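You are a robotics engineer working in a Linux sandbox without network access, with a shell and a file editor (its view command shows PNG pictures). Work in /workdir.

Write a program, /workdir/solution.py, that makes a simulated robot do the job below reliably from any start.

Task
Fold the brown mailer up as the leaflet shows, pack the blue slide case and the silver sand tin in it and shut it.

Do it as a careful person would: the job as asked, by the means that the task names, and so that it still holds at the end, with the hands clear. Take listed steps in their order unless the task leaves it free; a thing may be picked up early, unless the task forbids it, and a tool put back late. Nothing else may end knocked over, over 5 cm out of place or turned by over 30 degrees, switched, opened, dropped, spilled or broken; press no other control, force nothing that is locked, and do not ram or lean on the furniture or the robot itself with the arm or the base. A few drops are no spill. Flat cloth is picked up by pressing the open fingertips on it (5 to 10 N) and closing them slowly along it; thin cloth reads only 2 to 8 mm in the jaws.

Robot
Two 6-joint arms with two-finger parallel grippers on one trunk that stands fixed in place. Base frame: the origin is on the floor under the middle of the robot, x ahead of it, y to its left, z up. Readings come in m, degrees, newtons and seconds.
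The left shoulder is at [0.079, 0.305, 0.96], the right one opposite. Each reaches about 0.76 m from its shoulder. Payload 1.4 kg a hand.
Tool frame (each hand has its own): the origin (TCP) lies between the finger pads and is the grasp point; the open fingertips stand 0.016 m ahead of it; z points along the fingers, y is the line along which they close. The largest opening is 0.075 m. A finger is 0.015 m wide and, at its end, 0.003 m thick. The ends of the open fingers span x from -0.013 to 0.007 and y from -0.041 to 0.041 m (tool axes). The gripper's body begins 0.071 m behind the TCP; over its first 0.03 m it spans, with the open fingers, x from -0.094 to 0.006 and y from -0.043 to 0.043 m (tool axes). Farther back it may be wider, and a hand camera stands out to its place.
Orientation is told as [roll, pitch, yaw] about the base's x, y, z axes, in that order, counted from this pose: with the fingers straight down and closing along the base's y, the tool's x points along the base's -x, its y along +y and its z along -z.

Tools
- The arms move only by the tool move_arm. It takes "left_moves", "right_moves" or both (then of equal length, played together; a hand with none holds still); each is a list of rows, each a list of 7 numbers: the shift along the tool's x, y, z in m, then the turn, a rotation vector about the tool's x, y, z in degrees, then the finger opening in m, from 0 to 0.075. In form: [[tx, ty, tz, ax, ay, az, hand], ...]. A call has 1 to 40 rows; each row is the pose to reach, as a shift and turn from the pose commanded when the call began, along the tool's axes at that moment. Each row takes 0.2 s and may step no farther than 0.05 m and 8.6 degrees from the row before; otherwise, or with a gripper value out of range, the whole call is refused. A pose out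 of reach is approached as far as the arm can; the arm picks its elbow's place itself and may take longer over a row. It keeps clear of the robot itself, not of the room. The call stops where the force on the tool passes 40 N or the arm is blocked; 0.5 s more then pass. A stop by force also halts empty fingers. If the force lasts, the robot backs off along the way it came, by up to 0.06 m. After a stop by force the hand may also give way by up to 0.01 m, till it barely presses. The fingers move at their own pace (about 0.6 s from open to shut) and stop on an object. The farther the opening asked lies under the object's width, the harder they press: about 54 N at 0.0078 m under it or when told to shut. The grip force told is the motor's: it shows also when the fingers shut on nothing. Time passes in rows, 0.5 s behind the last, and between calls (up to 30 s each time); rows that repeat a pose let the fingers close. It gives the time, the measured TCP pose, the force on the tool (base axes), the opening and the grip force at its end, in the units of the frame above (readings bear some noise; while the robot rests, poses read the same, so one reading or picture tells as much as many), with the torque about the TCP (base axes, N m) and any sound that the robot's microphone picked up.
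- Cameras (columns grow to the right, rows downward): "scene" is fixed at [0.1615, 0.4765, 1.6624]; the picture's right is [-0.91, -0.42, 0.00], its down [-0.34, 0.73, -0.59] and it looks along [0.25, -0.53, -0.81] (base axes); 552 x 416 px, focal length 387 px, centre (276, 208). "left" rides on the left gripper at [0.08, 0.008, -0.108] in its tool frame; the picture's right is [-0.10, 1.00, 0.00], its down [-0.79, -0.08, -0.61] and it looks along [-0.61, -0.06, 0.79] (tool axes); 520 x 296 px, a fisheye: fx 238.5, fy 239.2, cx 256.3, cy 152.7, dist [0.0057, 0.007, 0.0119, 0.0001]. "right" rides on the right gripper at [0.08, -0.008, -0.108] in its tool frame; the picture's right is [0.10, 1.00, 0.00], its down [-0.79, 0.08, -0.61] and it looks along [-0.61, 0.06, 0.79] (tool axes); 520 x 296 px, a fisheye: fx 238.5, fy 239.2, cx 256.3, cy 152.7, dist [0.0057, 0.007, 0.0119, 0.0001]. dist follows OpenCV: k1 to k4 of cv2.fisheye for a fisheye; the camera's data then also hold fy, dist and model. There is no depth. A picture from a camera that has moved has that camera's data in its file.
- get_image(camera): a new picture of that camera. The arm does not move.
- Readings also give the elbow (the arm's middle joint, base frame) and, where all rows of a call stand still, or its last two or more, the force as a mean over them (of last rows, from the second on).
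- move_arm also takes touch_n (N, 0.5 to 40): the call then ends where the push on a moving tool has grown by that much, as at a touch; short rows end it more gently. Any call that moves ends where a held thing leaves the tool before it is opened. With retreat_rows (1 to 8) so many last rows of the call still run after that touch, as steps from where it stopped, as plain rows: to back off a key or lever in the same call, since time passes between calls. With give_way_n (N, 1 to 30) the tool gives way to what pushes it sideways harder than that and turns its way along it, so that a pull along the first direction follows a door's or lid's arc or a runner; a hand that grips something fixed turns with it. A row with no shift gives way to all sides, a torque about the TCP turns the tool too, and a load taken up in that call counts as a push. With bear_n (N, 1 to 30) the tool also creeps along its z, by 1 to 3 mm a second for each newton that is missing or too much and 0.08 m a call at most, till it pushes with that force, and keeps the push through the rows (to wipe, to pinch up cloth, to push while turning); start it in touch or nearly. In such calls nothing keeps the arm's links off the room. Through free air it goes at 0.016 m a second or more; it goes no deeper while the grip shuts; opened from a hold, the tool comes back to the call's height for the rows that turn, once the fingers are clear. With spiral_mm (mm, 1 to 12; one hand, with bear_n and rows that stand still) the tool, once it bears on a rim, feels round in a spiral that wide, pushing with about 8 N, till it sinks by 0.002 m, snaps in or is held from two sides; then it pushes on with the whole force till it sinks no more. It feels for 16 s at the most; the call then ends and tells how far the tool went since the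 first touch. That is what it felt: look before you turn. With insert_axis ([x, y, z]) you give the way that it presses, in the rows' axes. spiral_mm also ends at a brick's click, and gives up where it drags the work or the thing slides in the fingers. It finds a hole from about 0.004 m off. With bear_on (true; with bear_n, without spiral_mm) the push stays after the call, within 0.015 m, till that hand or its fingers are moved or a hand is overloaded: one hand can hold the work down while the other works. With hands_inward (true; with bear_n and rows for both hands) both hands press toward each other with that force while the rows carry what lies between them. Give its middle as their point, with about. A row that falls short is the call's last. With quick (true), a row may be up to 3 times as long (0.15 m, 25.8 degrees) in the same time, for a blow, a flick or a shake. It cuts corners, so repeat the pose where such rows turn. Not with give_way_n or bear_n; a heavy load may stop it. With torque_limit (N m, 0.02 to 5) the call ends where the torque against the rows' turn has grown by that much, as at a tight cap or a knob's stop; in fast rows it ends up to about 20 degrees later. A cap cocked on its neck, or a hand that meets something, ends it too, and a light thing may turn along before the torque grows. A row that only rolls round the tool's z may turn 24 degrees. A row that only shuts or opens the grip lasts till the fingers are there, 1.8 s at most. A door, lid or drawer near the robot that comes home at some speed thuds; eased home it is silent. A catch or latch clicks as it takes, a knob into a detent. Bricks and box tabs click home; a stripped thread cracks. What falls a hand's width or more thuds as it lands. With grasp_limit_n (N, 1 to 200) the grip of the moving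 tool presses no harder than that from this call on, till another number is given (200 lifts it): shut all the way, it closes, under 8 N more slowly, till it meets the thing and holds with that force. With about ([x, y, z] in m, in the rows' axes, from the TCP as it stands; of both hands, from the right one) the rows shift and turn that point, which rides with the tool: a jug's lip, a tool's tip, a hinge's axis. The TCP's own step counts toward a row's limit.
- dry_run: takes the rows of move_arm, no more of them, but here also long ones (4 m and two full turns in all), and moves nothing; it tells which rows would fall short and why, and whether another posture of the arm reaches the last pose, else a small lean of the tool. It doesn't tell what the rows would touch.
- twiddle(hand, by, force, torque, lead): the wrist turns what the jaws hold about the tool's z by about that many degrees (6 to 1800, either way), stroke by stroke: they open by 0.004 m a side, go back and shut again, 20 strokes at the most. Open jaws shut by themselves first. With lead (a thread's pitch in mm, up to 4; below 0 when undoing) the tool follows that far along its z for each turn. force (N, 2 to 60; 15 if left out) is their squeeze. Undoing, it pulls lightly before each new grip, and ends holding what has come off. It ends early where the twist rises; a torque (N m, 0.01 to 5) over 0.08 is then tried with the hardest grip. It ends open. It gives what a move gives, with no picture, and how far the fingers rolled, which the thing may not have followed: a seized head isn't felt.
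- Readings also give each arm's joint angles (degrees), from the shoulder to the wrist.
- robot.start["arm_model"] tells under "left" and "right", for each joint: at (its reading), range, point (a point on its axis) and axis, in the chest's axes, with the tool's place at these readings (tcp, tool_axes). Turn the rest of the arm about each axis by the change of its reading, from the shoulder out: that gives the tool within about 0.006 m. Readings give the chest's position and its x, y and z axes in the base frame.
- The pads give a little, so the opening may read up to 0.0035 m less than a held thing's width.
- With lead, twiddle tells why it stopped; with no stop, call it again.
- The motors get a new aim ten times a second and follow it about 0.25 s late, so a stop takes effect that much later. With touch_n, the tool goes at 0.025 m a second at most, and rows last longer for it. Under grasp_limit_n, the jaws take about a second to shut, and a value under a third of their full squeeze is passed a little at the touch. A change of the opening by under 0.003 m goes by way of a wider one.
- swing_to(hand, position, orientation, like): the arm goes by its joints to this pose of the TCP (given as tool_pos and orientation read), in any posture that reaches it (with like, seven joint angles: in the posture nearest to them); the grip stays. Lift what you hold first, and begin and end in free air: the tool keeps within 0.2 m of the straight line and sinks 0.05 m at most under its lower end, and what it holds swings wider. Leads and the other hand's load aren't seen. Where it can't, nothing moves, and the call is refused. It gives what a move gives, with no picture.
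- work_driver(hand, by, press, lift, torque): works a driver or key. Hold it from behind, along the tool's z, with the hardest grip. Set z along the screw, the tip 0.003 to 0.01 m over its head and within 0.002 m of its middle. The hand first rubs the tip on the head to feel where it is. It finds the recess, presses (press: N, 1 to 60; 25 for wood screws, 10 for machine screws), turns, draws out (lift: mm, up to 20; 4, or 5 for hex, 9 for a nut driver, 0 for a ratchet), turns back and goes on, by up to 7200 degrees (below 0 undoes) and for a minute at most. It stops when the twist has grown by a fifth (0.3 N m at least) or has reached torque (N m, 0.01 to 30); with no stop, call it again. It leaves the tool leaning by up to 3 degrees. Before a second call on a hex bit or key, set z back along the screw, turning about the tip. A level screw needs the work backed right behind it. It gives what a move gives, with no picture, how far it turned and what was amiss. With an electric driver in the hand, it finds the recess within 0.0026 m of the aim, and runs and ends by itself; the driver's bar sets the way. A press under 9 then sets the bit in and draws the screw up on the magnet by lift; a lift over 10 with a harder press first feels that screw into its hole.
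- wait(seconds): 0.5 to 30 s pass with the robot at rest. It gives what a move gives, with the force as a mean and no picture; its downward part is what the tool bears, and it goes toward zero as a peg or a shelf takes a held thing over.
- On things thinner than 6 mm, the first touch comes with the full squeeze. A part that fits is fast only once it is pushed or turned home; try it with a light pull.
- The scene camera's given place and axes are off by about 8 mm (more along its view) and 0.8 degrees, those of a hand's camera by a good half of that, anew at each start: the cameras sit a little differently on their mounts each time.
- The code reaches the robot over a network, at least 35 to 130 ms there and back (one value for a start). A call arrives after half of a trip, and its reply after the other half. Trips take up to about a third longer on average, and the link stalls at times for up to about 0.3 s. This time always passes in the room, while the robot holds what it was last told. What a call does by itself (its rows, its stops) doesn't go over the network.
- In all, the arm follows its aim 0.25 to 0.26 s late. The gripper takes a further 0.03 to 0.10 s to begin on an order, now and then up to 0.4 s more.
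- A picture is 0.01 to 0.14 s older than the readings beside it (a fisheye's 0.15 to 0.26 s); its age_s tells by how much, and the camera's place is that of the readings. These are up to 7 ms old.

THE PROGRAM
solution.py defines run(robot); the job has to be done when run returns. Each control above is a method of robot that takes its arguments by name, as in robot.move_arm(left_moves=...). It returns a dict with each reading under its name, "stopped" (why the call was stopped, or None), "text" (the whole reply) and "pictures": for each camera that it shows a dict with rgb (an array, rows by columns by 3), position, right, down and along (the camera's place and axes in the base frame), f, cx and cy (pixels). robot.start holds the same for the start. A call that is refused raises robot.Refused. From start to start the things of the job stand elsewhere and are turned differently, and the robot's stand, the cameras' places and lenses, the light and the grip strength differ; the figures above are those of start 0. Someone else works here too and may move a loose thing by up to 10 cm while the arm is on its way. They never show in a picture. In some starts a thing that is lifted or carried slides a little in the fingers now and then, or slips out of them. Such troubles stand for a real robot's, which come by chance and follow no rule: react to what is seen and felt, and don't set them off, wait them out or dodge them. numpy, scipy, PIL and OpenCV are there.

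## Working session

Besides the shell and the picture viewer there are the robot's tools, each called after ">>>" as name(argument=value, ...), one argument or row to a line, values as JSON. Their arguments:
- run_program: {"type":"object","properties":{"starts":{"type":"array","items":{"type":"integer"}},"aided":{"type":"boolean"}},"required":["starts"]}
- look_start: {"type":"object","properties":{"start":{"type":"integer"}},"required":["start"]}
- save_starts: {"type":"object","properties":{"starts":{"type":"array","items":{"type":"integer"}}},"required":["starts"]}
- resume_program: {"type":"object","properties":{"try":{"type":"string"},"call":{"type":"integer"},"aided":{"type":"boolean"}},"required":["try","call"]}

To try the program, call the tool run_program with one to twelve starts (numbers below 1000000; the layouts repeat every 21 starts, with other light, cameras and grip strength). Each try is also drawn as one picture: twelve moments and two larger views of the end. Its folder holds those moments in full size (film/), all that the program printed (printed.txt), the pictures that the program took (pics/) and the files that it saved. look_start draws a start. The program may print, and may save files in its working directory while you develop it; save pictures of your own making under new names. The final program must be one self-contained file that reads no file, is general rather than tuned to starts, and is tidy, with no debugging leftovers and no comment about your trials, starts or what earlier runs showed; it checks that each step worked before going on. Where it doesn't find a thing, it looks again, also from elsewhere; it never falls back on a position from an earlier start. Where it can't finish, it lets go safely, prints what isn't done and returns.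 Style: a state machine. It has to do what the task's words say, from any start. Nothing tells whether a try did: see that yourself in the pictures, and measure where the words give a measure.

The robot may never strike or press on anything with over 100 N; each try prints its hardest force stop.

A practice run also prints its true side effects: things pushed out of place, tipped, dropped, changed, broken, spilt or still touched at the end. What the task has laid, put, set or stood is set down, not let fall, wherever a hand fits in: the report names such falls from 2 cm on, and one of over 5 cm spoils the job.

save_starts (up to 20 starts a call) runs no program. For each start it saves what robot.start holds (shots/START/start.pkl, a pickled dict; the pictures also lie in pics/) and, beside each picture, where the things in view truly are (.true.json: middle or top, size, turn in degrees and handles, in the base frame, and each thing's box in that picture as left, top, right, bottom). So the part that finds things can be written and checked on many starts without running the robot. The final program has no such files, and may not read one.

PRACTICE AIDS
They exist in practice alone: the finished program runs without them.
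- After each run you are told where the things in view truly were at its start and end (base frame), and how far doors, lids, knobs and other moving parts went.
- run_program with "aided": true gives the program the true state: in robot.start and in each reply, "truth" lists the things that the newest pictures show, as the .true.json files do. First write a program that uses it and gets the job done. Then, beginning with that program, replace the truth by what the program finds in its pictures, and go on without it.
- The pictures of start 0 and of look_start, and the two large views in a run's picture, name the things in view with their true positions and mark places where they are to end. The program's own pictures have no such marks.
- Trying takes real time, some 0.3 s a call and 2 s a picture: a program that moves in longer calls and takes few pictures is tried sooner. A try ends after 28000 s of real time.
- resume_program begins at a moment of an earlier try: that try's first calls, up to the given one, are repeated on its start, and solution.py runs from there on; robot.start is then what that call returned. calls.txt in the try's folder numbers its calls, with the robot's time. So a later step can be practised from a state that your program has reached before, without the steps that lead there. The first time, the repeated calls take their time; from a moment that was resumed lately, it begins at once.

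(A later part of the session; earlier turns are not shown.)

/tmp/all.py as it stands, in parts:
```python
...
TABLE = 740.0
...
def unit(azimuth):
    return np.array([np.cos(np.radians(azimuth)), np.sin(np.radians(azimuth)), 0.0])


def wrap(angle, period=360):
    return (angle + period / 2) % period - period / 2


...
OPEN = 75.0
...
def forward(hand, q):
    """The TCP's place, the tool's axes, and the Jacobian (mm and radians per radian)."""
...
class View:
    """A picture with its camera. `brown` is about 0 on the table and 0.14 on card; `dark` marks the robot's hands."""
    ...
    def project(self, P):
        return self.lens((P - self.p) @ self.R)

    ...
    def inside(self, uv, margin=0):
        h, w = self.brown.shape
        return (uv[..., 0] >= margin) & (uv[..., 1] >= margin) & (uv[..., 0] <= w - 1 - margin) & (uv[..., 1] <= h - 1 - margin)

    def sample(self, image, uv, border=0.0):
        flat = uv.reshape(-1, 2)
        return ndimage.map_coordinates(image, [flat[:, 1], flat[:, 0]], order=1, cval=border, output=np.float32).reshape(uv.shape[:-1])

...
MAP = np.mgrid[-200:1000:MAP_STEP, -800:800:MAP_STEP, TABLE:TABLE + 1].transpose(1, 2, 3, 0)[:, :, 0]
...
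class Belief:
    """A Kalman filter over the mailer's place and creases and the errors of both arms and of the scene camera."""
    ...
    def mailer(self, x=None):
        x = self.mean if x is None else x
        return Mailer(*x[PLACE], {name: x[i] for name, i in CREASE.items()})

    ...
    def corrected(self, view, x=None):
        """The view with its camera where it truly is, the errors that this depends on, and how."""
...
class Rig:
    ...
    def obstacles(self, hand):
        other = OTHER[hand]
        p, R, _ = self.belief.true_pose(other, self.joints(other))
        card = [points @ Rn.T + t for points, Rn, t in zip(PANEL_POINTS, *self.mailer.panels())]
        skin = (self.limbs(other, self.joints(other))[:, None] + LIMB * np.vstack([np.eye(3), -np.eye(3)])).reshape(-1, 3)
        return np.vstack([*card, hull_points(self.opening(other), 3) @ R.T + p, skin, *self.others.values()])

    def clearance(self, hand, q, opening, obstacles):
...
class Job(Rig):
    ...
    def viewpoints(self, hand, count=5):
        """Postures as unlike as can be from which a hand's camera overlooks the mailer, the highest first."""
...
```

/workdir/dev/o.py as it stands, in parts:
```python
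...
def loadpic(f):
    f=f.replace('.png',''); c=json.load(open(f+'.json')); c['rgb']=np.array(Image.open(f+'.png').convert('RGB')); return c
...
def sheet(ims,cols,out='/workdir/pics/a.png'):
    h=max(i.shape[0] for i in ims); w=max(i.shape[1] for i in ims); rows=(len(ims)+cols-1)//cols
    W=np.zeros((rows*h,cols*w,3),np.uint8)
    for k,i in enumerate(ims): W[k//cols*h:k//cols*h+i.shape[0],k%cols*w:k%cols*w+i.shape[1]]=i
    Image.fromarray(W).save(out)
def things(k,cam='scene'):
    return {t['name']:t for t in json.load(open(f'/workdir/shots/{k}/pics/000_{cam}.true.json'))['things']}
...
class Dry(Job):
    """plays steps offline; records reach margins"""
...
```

>>> run_program(
  starts=[1,8,10,12],
  aided=true,
)

```text
start 1: the program ran to its end; ended at 86 s after 40 calls; force stops 0; side effects: none; picture: runs/047_start1/film.png
truly, at the start (base frame, m): brown mailer middle [0.365, 0.031, 0.741], turned 136.0 degrees; blue slide case middle [0.492, 0.424, 0.749], turned 76.0 degrees; brown mailer inside top [0.362, 0.028, 0.743], turned 136.0 degrees; silver sand tin middle [0.287, -0.224, 0.749], turned -34.0 degrees; brown mailer lid middle [0.247, -0.09, 0.741], turned to -0.0 degrees (shut 90.0, open 0.0); brown mailer back wall middle [0.305, -0.03, 0.741], turned to -0.0 degrees (shut 90.0, open 0.0); brown mailer right lid wing middle [0.175, -0.021, 0.741], turned to 0.0 degrees (shut 90.0, open 0.0); brown mailer right back ear middle [0.228, 0.047, 0.741], turned to 0.0 degrees (shut 90.0, open 0.0); brown mailer left lid wing middle [0.318, -0.16, 0.741], turned to 0.0 degrees (shut 90.0, open 0.0); brown mailer tuck flap middle [0.191, -0.148, 0.741], turned to -0.0 degrees (shut 90.0, open 0.0); brown mailer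 left back ear middle [0.384, -0.105, 0.741], turned to 0.0 degrees (shut 90.0, open 0.0); brown mailer right outer wall middle [0.279, 0.115, 0.741], turned to -0.0 degrees (shut 90.0, open 0.0); brown mailer right wall top middle [0.254, 0.139, 0.741], turned to 0.0 degrees (shut 90.0, open 0.0); brown mailer right front ear middle [0.346, 0.167, 0.741], turned to -0.0 degrees (shut 90.0, open 0.0); brown mailer right inner wall middle [0.23, 0.163, 0.741], turned to 0.0 degrees (shut 90.0, open 0.0); brown mailer left outer wall middle [0.451, -0.053, 0.741], turned to -0.0 degrees (shut 90.0, open 0.0)
truly, at the end (base frame, m): brown mailer middle [0.365, 0.031, 0.741], turned 136.0 degrees; blue slide case middle [0.492, 0.424, 0.749], turned 76.0 degrees; brown mailer inside top [0.362, 0.028, 0.743], turned 136.0 degrees; silver sand tin middle [0.287, -0.224, 0.749], turned -34.0 degrees; brown mailer left lid wing middle [0.318, -0.16, 0.741], turned to 0.0 degrees (shut 90.0, open 0.0); brown mailer right front ear middle [0.346, 0.167, 0.741], turned to -0.0 degrees (shut 90.0, open 0.0); brown mailer right inner wall middle [0.23, 0.163, 0.741], turned to 0.0 degrees (shut 90.0, open 0.0); brown mailer right wall top middle [0.254, 0.139, 0.741], turned to 0.0 degrees (shut 90.0, open 0.0); brown mailer tuck flap middle [0.191, -0.148, 0.741], turned to -0.0 degrees (shut 90.0, open 0.0); brown mailer right outer wall middle [0.279, 0.115, 0.741], turned to -0.0 degrees (shut 90.0, open 0.0); brown mailer left back ear middle [0.384, -0.105, 0.741], turned to 0.0 degrees (shut 90.0, open 0.0); brown mailer lid middle [0.247, -0.09, 0.741], turned to -0.0 degrees (shut 90.0, open 0.0); brown mailer front wall middle [0.424, 0.092, 0.741], turned to 0.0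 degrees (shut 90.0, open 0.0); brown mailer left inner wall middle [0.501, -0.101, 0.741], turned to 0.0 degrees (shut 90.0, open 0.0); brown mailer right back ear middle [0.228, 0.047, 0.741], turned to 0.0 degrees (shut 90.0, open 0.0); brown mailer left wall top middle [0.476, -0.077, 0.741], turned to 0.0 degrees (shut 90.0, open 0.0)
truly, parts that move: brown mailer lid turns from 90 (shut) to 0 (open) degrees: -0 at the start, -0 to -0 on the way, -0 at the end; brown mailer back wall turns from 90 (shut) to 0 (open) degrees: -0 at the start, -0 to -0 on the way, -0 at the end; brown mailer right lid wing turns from 90 (shut) to 0 (open) degrees: 0 at the start, 0 to 0 on the way, 0 at the end; brown mailer right back ear turns from 90 (shut) to 0 (open) degrees: 0 at the start, 0 to 0 on the way, 0 at the end; brown mailer left lid wing turns from 90 (shut) to 0 (open) degrees: 0 at the start, 0 to 0 on the way, 0 at the end; brown mailer tuck flap turns from 90 (shut) to 0 (open) degrees: -0 at the start, -0 to -0 on the way, -0 at the end; brown mailer left back ear turns from 90 (shut) to 0 (open) degrees: 0 at the start, 0 to 0 on the way, 0 at the end; brown mailer right outer wall turns from 90 (shut) to 0 (open) degrees: -0 at the start, -0 to -0 on the way, -0 at the end
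gauge [ 5.4  1.2 -0.2] box [370.4  32.2 135.8]
CHECKPOINT survey call 27 t=70
blue slide case [492. 424. 749.] 76.0
32 look left 0.91 box err 0 0 0.0 
34 look left 0.00 box err 0 0 0.0 
silver sand tin [ 287. -224.  749.] -34.0
37 look right 0.89 box err 0 0 -0.0 
39 look right 0.83 box err 0 -0 -0.0 
CHECKPOINT closeups call 40 t=86

start 8: the program ran to its end; ended at 85 s after 40 calls; force stops 0; side effects: none; picture: runs/047_start8/film.png
truly, at the start (base frame, m): brown mailer middle [0.459, 0.057, 0.741], turned -83.0 degrees; blue slide case middle [0.689, 0.284, 0.749], turned 109.0 degrees; brown mailer inside top [0.463, 0.058, 0.743], turned -83.0 degrees; silver sand tin middle [0.735, -0.081, 0.749], turned 153.0 degrees; brown mailer right inner wall middle [0.48, -0.131, 0.741], turned to 0.0 degrees (shut 90.0, open 0.0); brown mailer left inner wall middle [0.437, 0.245, 0.741], turned to 0.0 degrees (shut 90.0, open 0.0); brown mailer right front ear middle [0.388, -0.06, 0.741], turned to -0.0 degrees (shut 90.0, open 0.0); brown mailer right wall top middle [0.477, -0.097, 0.741], turned to 0.0 degrees (shut 90.0, open 0.0); brown mailer left wall top middle [0.441, 0.211, 0.741], turned to 0.0 degrees (shut 90.0, open 0.0)
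truly, at the end (base frame, m): brown mailer middle [0.459, 0.057, 0.741], turned -83.0 degrees; blue slide case middle [0.689, 0.284, 0.749], turned 109.0 degrees; brown mailer inside top [0.463, 0.058, 0.743], turned -83.0 degrees; silver sand tin middle [0.735, -0.081, 0.749], turned 153.0 degrees; brown mailer left inner wall middle [0.437, 0.245, 0.741], turned to 0.0 degrees (shut 90.0, open 0.0); brown mailer left wall top middle [0.441, 0.211, 0.741], turned to 0.0 degrees (shut 90.0, open 0.0); brown mailer left front ear middle [0.363, 0.156, 0.741], turned to -0.0 degrees (shut 90.0, open 0.0); brown mailer left outer wall middle [0.445, 0.176, 0.741], turned to -0.0 degrees (shut 90.0, open 0.0); brown mailer right inner wall middle [0.48, -0.131, 0.741], turned to 0.0 degrees (shut 90.0, open 0.0); brown mailer left back ear middle [0.53, 0.175, 0.741], turned to 0.0 degrees (shut 90.0, open 0.0); brown mailer right wall top middle [0.477, -0.097, 0.741], turned to 0.0 degrees (shut 90.0, open 0.0); brown mailer right front ear middle [0.388, -0.06, 0.741], turned to -0.0 degrees (shut 90.0, open 0.0); brown mailer front wall middle [0.374, 0.048, 0.741], turned to 0.0 degrees (shut 90.0, open 0.0); brown mailer right outer wall middle [0.473, -0.062, 0.741], turned to -0.0 degrees (shut 90.0, open 0.0); brown mailer left lid wing middle [0.616, 0.176, 0.741], turned to 0.0 degrees (shut 90.0, open 0.0)
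truly, parts that move: brown mailer right inner wall turns from 90 (shut) to 0 (open) degrees: 0 at the start, 0 to 0 on the way, 0 at the end; brown mailer left inner wall turns from 90 (shut) to 0 (open) degrees: 0 at the start, 0 to 0 on the way, 0 at the end; brown mailer right front ear turns from 90 (shut) to 0 (open) degrees: -0 at the start, -0 to -0 on the way, -0 at the end; brown mailer right wall top turns from 90 (shut) to 0 (open) degrees: 0 at the start, 0 to 0 on the way, 0 at the end; brown mailer left wall top turns from 90 (shut) to 0 (open) degrees: 0 at the start, 0 to 0 on the way, 0 at the end; brown mailer left front ear turns from 90 (shut) to 0 (open) degrees: -0 at the start, -0 to -0 on the way, -0 at the end; brown mailer left outer wall turns from 90 (shut) to 0 (open) degrees: -0 at the start, -0 to -0 on the way, -0 at the end; brown mailer left back ear turns from 90 (shut) to 0 (open) degrees: 0 at the start, 0 to 0 on the way, 0 at the end
gauge [ 3.5  2.7 -0.2] box [462.5  59.7 276.8]
CHECKPOINT survey call 27 t=66
blue slide case [689. 284. 749.] 109.0
32 look left 0.98 box err 0 -0 0.0 
34 look left 0.97 box err 0 -0 0.0 
silver sand tin [735. -81. 749.] 153.0
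37 look right 0.97 box err 0 -0 0.0 
39 look right 0.92 box err 0 0 0.0 
CHECKPOINT closeups call 40 t=85

start 10: the program ran to its end; ended at 46 s after 22 calls; force stops 0; side effects: none; picture: runs/047_start10/film.png
truly, at the start (base frame, m): brown mailer middle [0.354, -0.154, 0.741], turned -75.0 degrees; blue slide case middle [0.545, 0.114, 0.749], turned -104.0 degrees; brown mailer inside top [0.358, -0.153, 0.743], turned -75.0 degrees; silver sand tin middle [0.569, -0.321, 0.749], turned -105.0 degrees; brown mailer right front ear middle [0.302, -0.281, 0.741], turned to -0.0 degrees (shut 90.0, open 0.0); brown mailer front wall middle [0.272, -0.177, 0.741], turned to 0.0 degrees (shut 90.0, open 0.0); brown mailer right outer wall middle [0.386, -0.27, 0.741], turned to -0.0 degrees (shut 90.0, open 0.0); brown mailer right wall top middle [0.395, -0.303, 0.741], turned to 0.0 degrees (shut 90.0, open 0.0); brown mailer right inner wall middle [0.404, -0.336, 0.741], turned to 0.0 degrees (shut 90.0, open 0.0); brown mailer right back ear middle [0.464, -0.236, 0.741], turned to 0.0 degrees (shut 90.0, open 0.0); brown mailer left front ear middle [0.244, -0.071, 0.741], turned to -0.0 degrees (shut 90.0, open 0.0); brown mailer back wall middle [0.437, -0.131, 0.741], turned to -0.0 degrees (shut 90.0, open 0.0); brown mailer left outer wall middle [0.322, -0.038, 0.741], turned to -0.0 degrees (shut 90.0, open 0.0); brown mailer left wall top middle [0.313, -0.005, 0.741], turned to 0.0 degrees (shut 90.0, open 0.0); brown mailer right lid wing middle [0.544, -0.205, 0.741], turned to 0.0 degrees (shut 90.0, open 0.0); brown mailer left back ear middle [0.406, -0.027, 0.741], turned to 0.0 degrees (shut 90.0, open 0.0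)
truly, at the end (base frame, m): brown mailer middle [0.354, -0.154, 0.741], turned -75.0 degrees; blue slide case middle [0.545, 0.114, 0.749], turned -104.0 degrees; brown mailer inside top [0.358, -0.153, 0.743], turned -75.0 degrees; silver sand tin middle [0.569, -0.321, 0.749], turned -105.0 degrees; brown mailer front wall middle [0.272, -0.177, 0.741], turned to 0.0 degrees (shut 90.0, open 0.0); brown mailer right front ear middle [0.302, -0.281, 0.741], turned to -0.0 degrees (shut 90.0, open 0.0); brown mailer left front ear middle [0.244, -0.071, 0.741], turned to -0.0 degrees (shut 90.0, open 0.0); brown mailer right outer wall middle [0.386, -0.27, 0.741], turned to -0.0 degrees (shut 90.0, open 0.0); brown mailer right wall top middle [0.395, -0.303, 0.741], turned to 0.0 degrees (shut 90.0, open 0.0); brown mailer left outer wall middle [0.322, -0.038, 0.741], turned to -0.0 degrees (shut 90.0, open 0.0); brown mailer back wall middle [0.437, -0.131, 0.741], turned to -0.0 degrees (shut 90.0, open 0.0); brown mailer right inner wall middle [0.404, -0.336, 0.741], turned to 0.0 degrees (shut 90.0, open 0.0); brown mailer left wall top middle [0.313, -0.005, 0.741], turned to 0.0 degrees (shut 90.0, open 0.0); brown mailer right back ear middle [0.464, -0.236, 0.741], turned to 0.0 degrees (shut 90.0, open 0.0); brown mailer left back ear middle [0.406, -0.027, 0.741], turned to 0.0 degrees (shut 90.0, open 0.0); brown mailer left inner wall middle [0.304, 0.028, 0.741], turned to 0.0 degrees (shut 90.0, open 0.0)
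truly, parts that move: brown mailer right front ear turns from 90 (shut) to 0 (open) degrees: -0 at the start, -0 to -0 on the way, -0 at the end; brown mailer front wall turns from 90 (shut) to 0 (open) degrees: 0 at the start, 0 to 0 on the way, 0 at the end; brown mailer right outer wall turns from 90 (shut) to 0 (open) degrees: -0 at the start, -0 to -0 on the way, -0 at the end; brown mailer right wall top turns from 90 (shut) to 0 (open) degrees: 0 at the start, 0 to 0 on the way, 0 at the end; brown mailer right inner wall turns from 90 (shut) to 0 (open) degrees: 0 at the start, 0 to 0 on the way, 0 at the end; brown mailer right back ear turns from 90 (shut) to 0 (open) degrees: 0 at the start, 0 to 0 on the way, 0 at the end; brown mailer left front ear turns from 90 (shut) to 0 (open) degrees: -0 at the start, -0 to -0 on the way, -0 at the end; brown mailer back wall turns from 90 (shut) to 0 (open) degrees: -0 at the start, -0 to -0 on the way, -0 at the end
call 22 Traceback (most recent call last):
  File "solution.py", line 1304, in dev_run
    f, *args = name.split(':'); getattr(j, f)(*[eval(a) for a in args]); name = name.replace(':', '').replace("'", '')
                                ~~~~~~~~~~~~~^^^^^^^^^^^^^^^^^^^^^^^^^^
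  File "solution.py", line 826, in survey
    self.fly(hand, (*forward(hand, q)[:2], None))
    ~~~~~~~~^^^^^^^^^^^^^^^^^^^^^^^^^^^^^^^^^^^^^
  File "solution.py", line 762, in fly
    path = self.route(hand, inverse(hand, *way[:2])[0], grip)
  File "solution.py", line 756, in route
    raise Trouble(f'the {hand} hand finds no free way')
<run_path>.Trouble: the right hand finds no free way

start 12: the program ran to its end; ended at 83 s after 40 calls; force stops 0; side effects: none; picture: runs/047_start12/film.png
truly, at the start (base frame, m): brown mailer middle [0.379, 0.081, 0.741], turned 147.0 degrees; blue slide case middle [0.349, 0.341, 0.749], turned -100.0 degrees; brown mailer inside top [0.377, 0.078, 0.743], turned 147.0 degrees; silver sand tin middle [0.364, -0.244, 0.749], turned -71.0 degrees; brown mailer right front ear middle [0.334, 0.211, 0.741], turned to -0.0 degrees (shut 90.0, open 0.0); brown mailer left lid wing middle [0.37, -0.116, 0.741], turned to 0.0 degrees (shut 90.0, open 0.0); brown mailer lid middle [0.286, -0.061, 0.741], turned to -0.0 degrees (shut 90.0, open 0.0); brown mailer tuck flap middle [0.242, -0.128, 0.741], turned to -0.0 degrees (shut 90.0, open 0.0); brown mailer right outer wall middle [0.278, 0.147, 0.741], turned to -0.0 degrees (shut 90.0, open 0.0); brown mailer right wall top middle [0.249, 0.166, 0.741], turned to -0.0 degrees (shut 90.0, open 0.0); brown mailer front wall middle [0.425, 0.153, 0.741], turned to 0.0 degrees (shut 90.0, open 0.0); brown mailer back wall middle [0.332, 0.01, 0.741], turned to -0.0 degrees (shut 90.0, open 0.0); brown mailer left back ear middle [0.424, -0.049, 0.741], turned to 0.0 degrees (shut 90.0, open 0.0); brown mailer right inner wall middle [0.22, 0.185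, 0.741], turned to 0.0 degrees (shut 90.0, open 0.0); brown mailer right lid wing middle [0.202, -0.006, 0.741], turned to 0.0 degrees (shut 90.0, open 0.0); brown mailer right back ear middle [0.242, 0.07, 0.741], turned to 0.0 degrees (shut 90.0, open 0.0)
truly, at the end (base frame, m): brown mailer middle [0.379, 0.081, 0.741], turned 147.0 degrees; blue slide case middle [0.349, 0.341, 0.749], turned -100.0 degrees; brown mailer inside top [0.377, 0.078, 0.743], turned 147.0 degrees; silver sand tin middle [0.364, -0.244, 0.749], turned -71.0 degrees; brown mailer right front ear middle [0.334, 0.211, 0.741], turned to -0.0 degrees (shut 90.0, open 0.0); brown mailer right inner wall middle [0.22, 0.185, 0.741], turned to 0.0 degrees (shut 90.0, open 0.0); brown mailer right wall top middle [0.249, 0.166, 0.741], turned to -0.0 degrees (shut 90.0, open 0.0); brown mailer right outer wall middle [0.278, 0.147, 0.741], turned to -0.0 degrees (shut 90.0, open 0.0); brown mailer front wall middle [0.425, 0.153, 0.741], turned to 0.0 degrees (shut 90.0, open 0.0); brown mailer tuck flap middle [0.242, -0.128, 0.741], turned to -0.0 degrees (shut 90.0, open 0.0); brown mailer left lid wing middle [0.37, -0.116, 0.741], turned to 0.0 degrees (shut 90.0, open 0.0); brown mailer right back ear middle [0.242, 0.07, 0.741], turned to 0.0 degrees (shut 90.0, open 0.0); brown mailer lid middle [0.286, -0.061, 0.741], turned to -0.0 degrees (shut 90.0, open 0.0); brown mailer left back ear middle [0.424, -0.049, 0.741], turned to 0.0 degrees (shut 90.0, open 0.0); brown mailer left front ear middle [0.516, 0.092, 0.741], turned to -0.0 degrees (shut 90.0, open 0.0)
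truly, parts that move: brown mailer right front ear turns from 90 (shut) to 0 (open) degrees: -0 at the start, -0 to -0 on the way, -0 at the end; brown mailer left lid wing turns from 90 (shut) to 0 (open) degrees: 0 at the start, 0 to 0 on the way, 0 at the end; brown mailer lid turns from 90 (shut) to 0 (open) degrees: -0 at the start, -0 to -0 on the way, -0 at the end; brown mailer tuck flap turns from 90 (shut) to 0 (open) degrees: -0 at the start, -0 to -0 on the way, -0 at the end; brown mailer right outer wall turns from 90 (shut) to 0 (open) degrees: -0 at the start, -0 to -0 on the way, -0 at the end; brown mailer right wall top turns from 90 (shut) to 0 (open) degrees: -0 at the start, -0 to -0 on the way, -0 at the end; brown mailer front wall turns from 90 (shut) to 0 (open) degrees: 0 at the start, 0 to 0 on the way, 0 at the end; brown mailer back wall turns from 90 (shut) to 0 (open) degrees: -0 at the start, -0 to -0 on the way, -0 at the end
gauge [ 2.8 -4.  -0.5] box [381.8  77.  146.5]
CHECKPOINT survey call 27 t=71
blue slide case [349. 341. 749.] -100.0
32 look left 0.88 box err -0 0 0.0 
34 look left 0.85 box err -0 0 -0.0 
silver sand tin [ 364. -244.  749.] -71.0
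37 look right 0.93 box err 0 0 -0.0 
39 look right 0.85 box err 0 0 -0.0 
CHECKPOINT closeups call 40 t=83
```

```bash
cd /workdir; ls runs/047_start1/pics | head -60 | tr '\n' ' '; cat >> dev/o.py <<'E'
def shots(run):
    """[(shot, View, Belief after)] of a run"""
    d=glob.glob('/workdir/runs/%s*'%run)[0]; out=[]; files=sorted(glob.glob(d+'/pics/*.png'))
    S=pickle.load(open(d+'/shots.pkl','rb')); files=files[len(files)-len(S):]
    for s,f in zip(S,files):
        assert s['cam'] in f,(s['cam'],f)
        v=View(loadpic(f),s['view']['tone']); v.__dict__.update(s['view']); b=Belief(); b.__dict__.update(s.get('post',s['prior'])); out.append((s,v,b))
    return out
E
cat > /tmp/c.py <<'E'
exec(open('/workdir/dev/o.py').read())
ims=[]
for k in (1,8,12):
    S=shots('047_start%d/'%k); T=things(k,'scene')|things(k,'left')|things(k,'right')
    for name,idx in (('blue slide case',(-7,-4,-3)),('silver sand tin',(-6,-5,-2,-1))):
        P=np.array(T[name]['centre'])*1000
        for i in idx:
            s,v,b=S[i]; v=b.corrected(v)[0]
            G=np.mgrid[60:-60:-.7,60:-60:-.7,0:1].transpose(1,2,3,0)[:,:,0]+[P[0],P[1],758.5]+np.r_[b.mean[:2]-s['box'][:2],0]
            uv=v.project(G).astype(np.float32); ims.append(cv2.remap(v.rgb,uv[...,0],uv[...,1],cv2.INTER_CUBIC))
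sheet(ims,7)
E
python3 /tmp/c.py
```

```text
000_left.json 000_left.png 000_right.json 000_right.png 000_scene.json 000_scene.png 006_scene.json 006_scene.png 009_left.json 009_left.png 011_left.json 011_left.png 014_left.json 014_left.png 016_left.json 016_left.png 019_left.json 019_left.png 024_right.json 024_right.png 026_right.json 026_right.png 029_right.json 029_right.png 031_right.json 031_right.png 034_right.json 034_right.png 037_left.json 037_left.png 038_right.json 038_right.png 039_scene.json 039_scene.png 041_left.json 041_left.png 044_left.json 044_left.png 048_right.json 048_right.png 050_right.json 050_right.png Traceback (most recent call last):
  File "/tmp/c.py", line 4, in <module>
    S=shots('047_start%d/'%k); T=things(k,'scene')|things(k,'left')|things(k,'right')
  File "<string>", line 95, in shots
FileNotFoundError: [Errno 2] No such file or directory: '/workdir/runs/047_start1/film/shots.pkl'
```

View /workdir/pics/a.png

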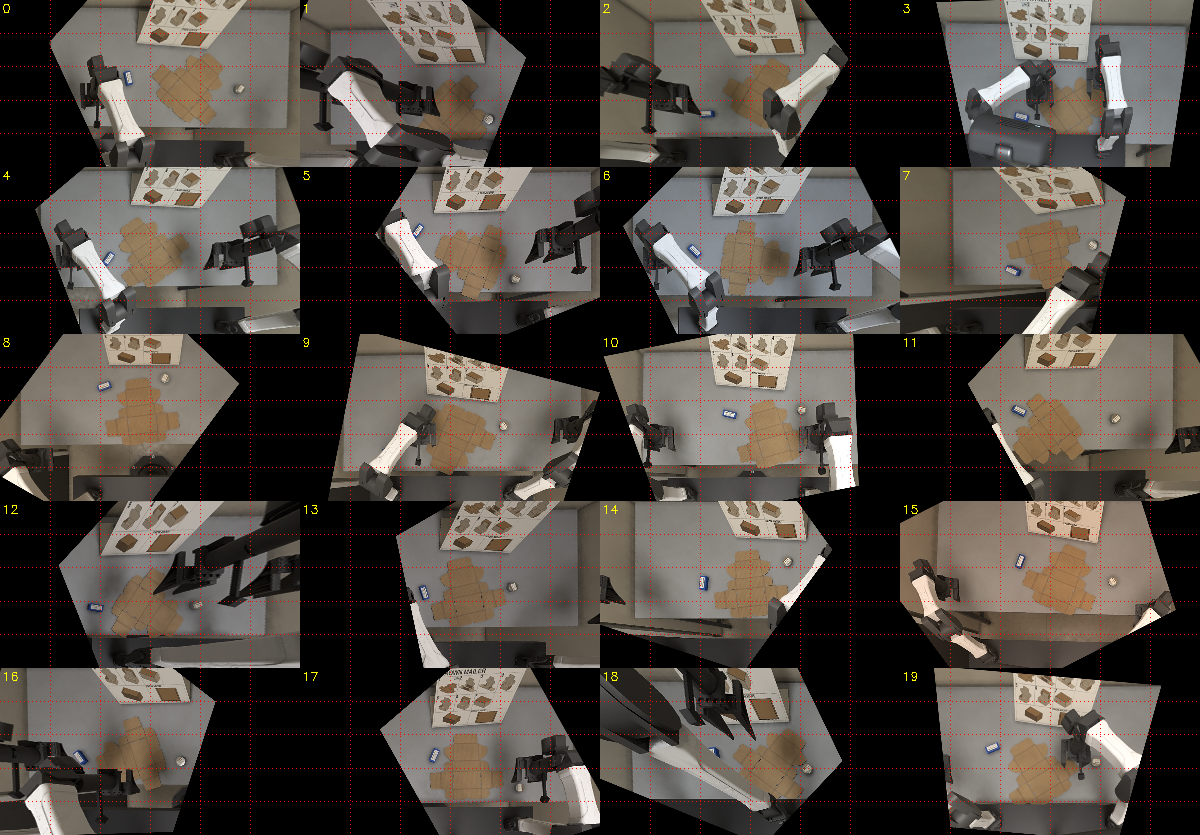

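```bash
cd /workdir; sed -i "s#d=glob.glob('/workdir/runs/%s\*'%run)\[0\]; out=\[\]#d=sorted(glob.glob('/workdir/runs/%s*'%run),key=len)[0]; out=[]#" dev/o.py; sed -i "s#'047_start%d/'#'047_start%d'#" /tmp/c.py; python3 /tmp/c.py && echo ok
```

```text
ok
```

View /workdir/pics/a.png

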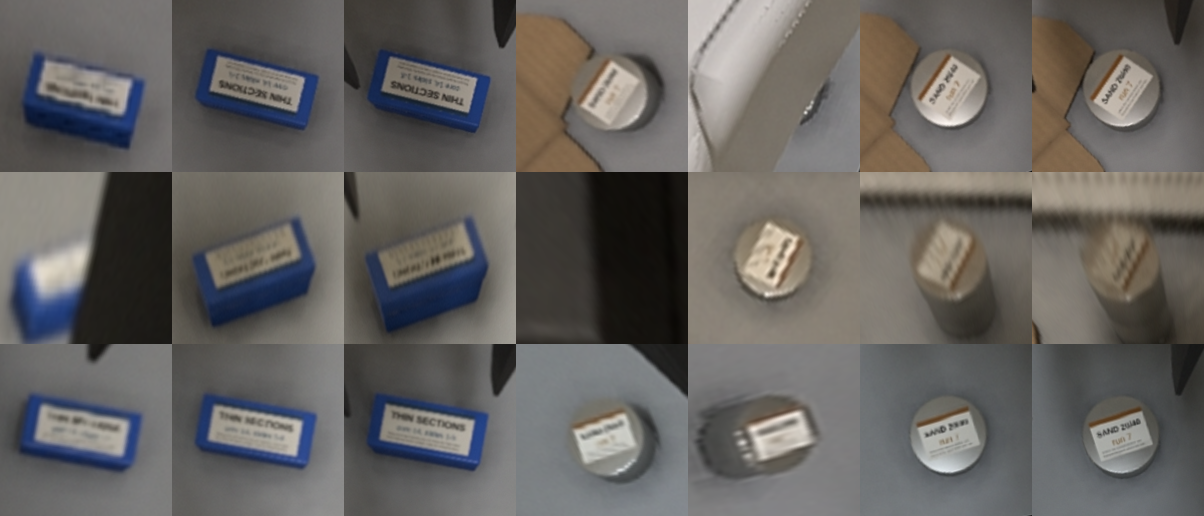

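```bash
cd /workdir; cat > src/c_wis.py <<'E'
# ---------------------------------------------------------------- the things to pack and the table
CASE, TIN = 'blue slide case', 'silver sand tin'
SIZE = {CASE: np.array([81.0, 37.0, 19.0]), TIN: np.array([54.0, 54.0, 18.0])}
CELL = 2.0


def slope(image):
    """An image's gradient as complex numbers."""
    image = cv2.GaussianBlur(image.astype(np.float32), (0, 0), 0.8)
    return cv2.Sobel(image, -1, 0, 1) / 8 + 1j * cv2.Sobel(image, -1, 1, 0) / 8


def unsigned(field):
    return field * field / (np.abs(field) + 1e-9)


def drawn(inside, yaw):
    """The gradient of a shape that is given by a test on its own coordinates."""
    x, y = np.mgrid[-50:50.1:CELL / 4, -50:50.1:CELL / 4]
    c, s = unit(yaw)[:2]
    return slope(cv2.blur(inside(c * x + s * y, c * y - s * x).astype(np.float32), (4, 4))[::4, ::4])


def block(length, width, off=0.0):
    return lambda x, y: (np.abs(x) < length / 2) & (np.abs(y - off) < width / 2)


def agreement(field, pattern):
    field, pattern = (np.dstack([a.real, a.imag]).astype(np.float32) for a in (field, pattern / np.abs(pattern).sum()))
    return cv2.matchTemplate(field, pattern, cv2.TM_CCORR)


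def find_item(view, name, middle, half, floor=TABLE):
    """The best match of an item's top within `half` (x, y) of a place: its score (to 1), and its x, y and yaw."""
    x, y = (np.arange(-h - 50, h + 50.1, CELL) + m for m, h in zip(middle, half))
    P = np.stack([*np.meshgrid(x, y, indexing='ij'), np.full((len(x), len(y)), floor + SIZE[name][2])], -1)
    uv = view.project(P)
    brown, light = view.sample(view.brown, uv), view.sample(view.light, uv)
    blue = np.clip((-brown - 0.06) / 0.16, 0, 1)
    seen = ((view.sample(view.dark, uv, 1.0) < 0.1) & ((P - view.p) @ view.R[:, 2] > 20)) | (blue > 0.5)
    seen = cv2.erode(seen.astype(np.uint8), np.ones((3, 3), np.uint8))

    def field(image, faint):
        gradient = slope(image)
        return seen * gradient / (np.abs(gradient) + faint)

    if name == CASE:
        edges = field(blue, 0.05)
        scores = {yaw: agreement(edges, drawn(block(81, 37), yaw) - drawn(block(66, 29), yaw)) for yaw in range(0, 180, 3)}
    else:
        seen &= cv2.dilate(blue, np.ones((13, 13), np.uint8)) < 0.5
        edges, stripe = field(light, 0.02), field(brown, 0.015)
        rim = agreement(unsigned(edges), unsigned(drawn(lambda x, y: np.hypot(x, y) < 26.5, 0)))
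        scores = {yaw: 0.4 * rim + 0.4 * agreement(edges, drawn(block(37, 28, -2), yaw)) + 0.2 * agreement(stripe, drawn(block(37, 4, 14), yaw))
                  for yaw in range(0, 360, 12)}
    yaw = max(scores, key=lambda yaw: scores[yaw].max())
    i, j = np.unravel_index(scores[yaw].argmax(), scores[yaw].shape)
    return float(scores[yaw][i, j]), np.array([x[i] + 50, y[j] + 50, yaw])


E
cat > /tmp/c.py <<'E'
exec(open('/workdir/dev/o.py').read())
for k in (1,8,12):
    S=shots('047_start%d'%k); T=things(k,'scene')|things(k,'left')|things(k,'right')
    for name in (CASE,TIN):
        P=np.array(T[name]['centre'])*1000; o=[]; t0=time.time()
        for s,v,b in S:
            v=S[-1][2].corrected(v)[0]; sc,p=find_item(v,name,(480,0),(370,680)); d=np.linalg.norm(p[:2]-P[:2]-(S[-1][2].mean[:2]-s['box'][:2]))
            o.append('%s%.2f/%s'%(s['cam'][0],sc,'%.0f,%.0f'%(d,wrap(p[2]-T[name]['yaw'],180)) if d<30 else 'X'))
        print(k,name[:6],*o,'%.1fs'%((time.time()-t0)/len(S)))
E
python3 /tmp/c.py
```

```text
1 blue s s0.48/3,-1 l0.00/X l0.00/X l0.17/8,-13 l0.00/X l0.00/X r0.32/5,-1 r0.33/2,-1 r0.00/X r0.00/X r0.00/X l0.43/3,-1 r0.02/X s0.47/3,-1 l0.74/1,-1 l0.62/1,-1 r0.31/2,-1 r0.31/4,-4 1.2s
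1 silver s0.28/X l0.29/X l0.46/2,-2 l0.60/4,-2 l0.26/X l0.36/25,22 r0.34/X r0.26/X r0.32/X r0.35/X r0.44/4,-2 l0.30/X r0.55/4,-2 s0.28/X l0.24/X l0.25/X r0.56/4,-2 r0.60/4,-2 1.2s
8 blue s s0.56/3,-1 l0.06/3,5 l0.00/X l0.16/3,-4 l0.00/X l0.00/X r0.42/3,2 r0.38/2,-1 r0.29/5,5 r0.28/4,2 r0.34/3,5 l0.17/29,71 r0.21/15,5 s0.56/3,-1 l0.35/4,2 l0.34/3,-1 r0.24/X r0.20/X 1.1s
8 silver s0.56/1,3 l0.57/2,3 l0.52/3,3 l0.24/X l0.53/2,3 l0.50/1,3 r0.21/X r0.48/1,3 r0.26/X r0.30/X r0.26/X l0.43/9,3 r0.31/X s0.56/1,3 l0.48/4,3 l0.41/6,-9 r0.51/1,3 r0.35/1,3 1.2s
12 blue s s0.58/3,1 l0.00/X l0.00/X l0.00/X l0.00/X l0.04/8,-14 r0.28/11,-2 r0.34/3,-2 r0.54/1,-2 r0.24/X r0.00/X l0.70/3,1 r0.00/X s0.59/3,1 l0.75/2,1 l0.70/2,-2 r0.30/3,1 r0.00/X 1.2s
12 silver s0.58/3,-1 l0.27/X l0.27/X l0.29/12,-25 l0.29/X l0.44/2,-1 r0.31/X r0.33/X r0.27/X r0.26/X r0.32/9,11 l0.30/X r0.59/2,-1 s0.58/3,-1 l0.30/X l0.30/X r0.55/5,-1 r0.58/5,-1 1.2s
```

```bash
cd /workdir; cat >> src/c_wis.py <<'E'
def chart(views):
    """For each cell of the map: in which share of the views it looks like bare table, and like white paper."""
    bare, white, seen = np.zeros((3, *MAP.shape[:2]))
    for view in views:
        uv, sight = view.project(MAP), MAP - view.p
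        visible = view.inside(uv) & (sight @ view.R[:, 2] > 50) & (sight[..., 2] < -0.3 * np.linalg.norm(sight, axis=2))
        visible &= view.sample(view.dark, uv) < 0.1
        brown, light = view.sample(view.brown, uv), view.sample(view.light, uv)
        grey = visible & (np.abs(brown) < 0.025)
        if grey.sum() > 500:
            light = light - np.median(light[grey])
            bare += grey & (np.abs(light) < 0.3)
            white += visible & (light > 0.15) & (brown > 0.015) & (brown < 0.09)
            seen += visible
    return bare / (seen + 0.3), white / (seen + 0.3)


E
cat > /tmp/c.py <<'E'
exec(open('/workdir/dev/o.py').read())
ims=[]
def show(b,w): return cv2.resize((np.dstack([w,b,0*b])[::-1,::-1]*255).astype(np.uint8),None,fx=.6,fy=.6,interpolation=cv2.INTER_AREA)
for k in (1,8,10,12):
    S=shots('047_start%d'%k); ims.append(show(*chart([S[-1][2].corrected(v)[0] for s,v,b in S[:11]])))
for k in range(20):
    vs=[]
    for c in ('scene','left','right'):
        try: vs.append(View(loadpic(f'/workdir/shots/{k}/pics/000_{c}')))
        except Trouble: pass
    ims.append(show(*chart(vs)))
sheet(ims,5)
E
python3 /tmp/c.py
```

```text
(no output)
```

View /workdir/pics/a.png

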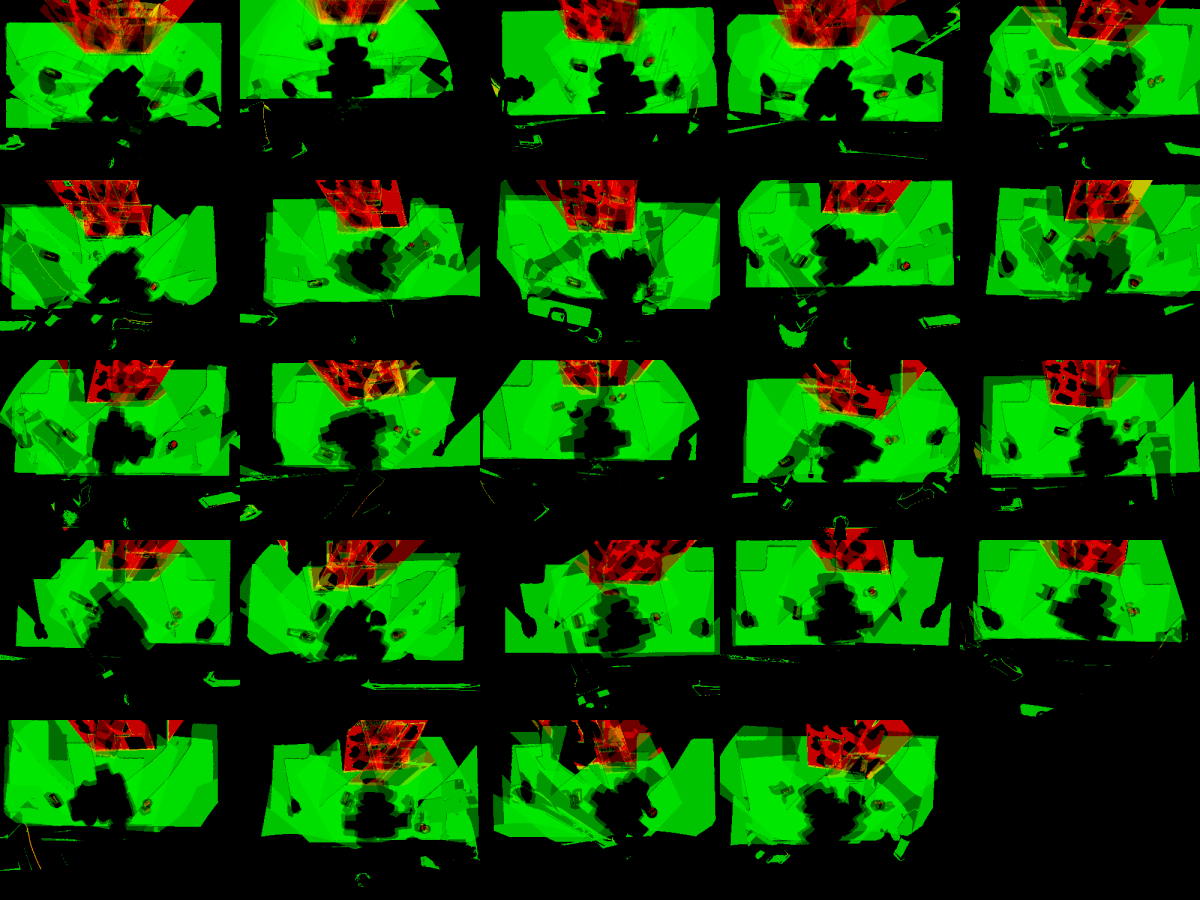

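```bash
cd /workdir; cat > /tmp/c.py <<'E'
exec(open('/workdir/dev/o.py').read())
S=shots('047_start10'); print(len(S))
j=Dry(0,0,0); j.belief=S[-1][2]; j.mailer=j.belief.mailer()
q0=S[-1][1].joints; j.command['right']=(*forward('right',q0)[:2],OPEN)
j.belief=S[5][2]; j.mailer=j.belief.mailer(); V=j.viewpoints('right'); print(np.array(V),q0)
j.belief=S[-1][2]; j.mailer=j.belief.mailer(); ob=j.obstacles('right')
k=[np.abs(v-q0).max()<3 for v in V].index(True)
for q in np.linspace(q0,V[k+1],12): print(q,forward('right',q)[0],round(j.clearance('right',q,OPEN,ob)))
E
python3 /tmp/c.py
```

```text
9
[[ -2.2  16.2 112.7  53.   50.   87.1]
 [ 40.4   6.2 134.2  24.1 102.8  83.7]
 [-19.9  -4.7 164.9   3.   31.5  64.5]
 [ 43.9 -29.  164.3  13.6 116.4 -53.6]
 [ 10.5   9.  130.7  27.   74.9 -92.8]] [-19.8  -4.8 164.9   2.6  31.8  64.9]
[-19.8  -4.8 164.9   2.6  31.8  64.9] [ 263.3 -200.6  885.7] 59
[-14.   -7.  164.9   3.6  39.5  54.1] [ 251.4 -192.1  865.3] 55
[ -8.2  -9.2 164.8   4.6  47.2  43.3] [ 240.5 -189.5  846.4] 27
[ -2.4 -11.4 164.7   5.6  54.9  32.5] [ 232.  -192.1  830.2] -1
[  3.4 -13.6 164.7   6.6  62.6  21.8] [ 226.7 -198.9  817.7] -19
[  9.1 -15.8 164.6   7.6  70.3  11. ] [ 225.3 -208.5  809.6] -21
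[ 14.9 -18.  164.6   8.6  78.    0.2] [ 227.8 -219.2  806.5] -20
[ 20.7 -20.2 164.5   9.6  85.7 -10.5] [ 233.7 -229.4  808.9] -11
[ 26.5 -22.4 164.5  10.6  93.4 -21.3] [ 242.3 -237.8  816.7] -6
[ 32.3 -24.6 164.4  11.6 101.  -32.1] [ 252.3 -243.3  829.6] 9
[ 38.1 -26.8 164.3  12.6 108.7 -42.9] [ 262.5 -245.2  847.1] 29
[ 43.9 -29.  164.3  13.6 116.4 -53.6] [ 271.6 -243.4  868.4] 50
```

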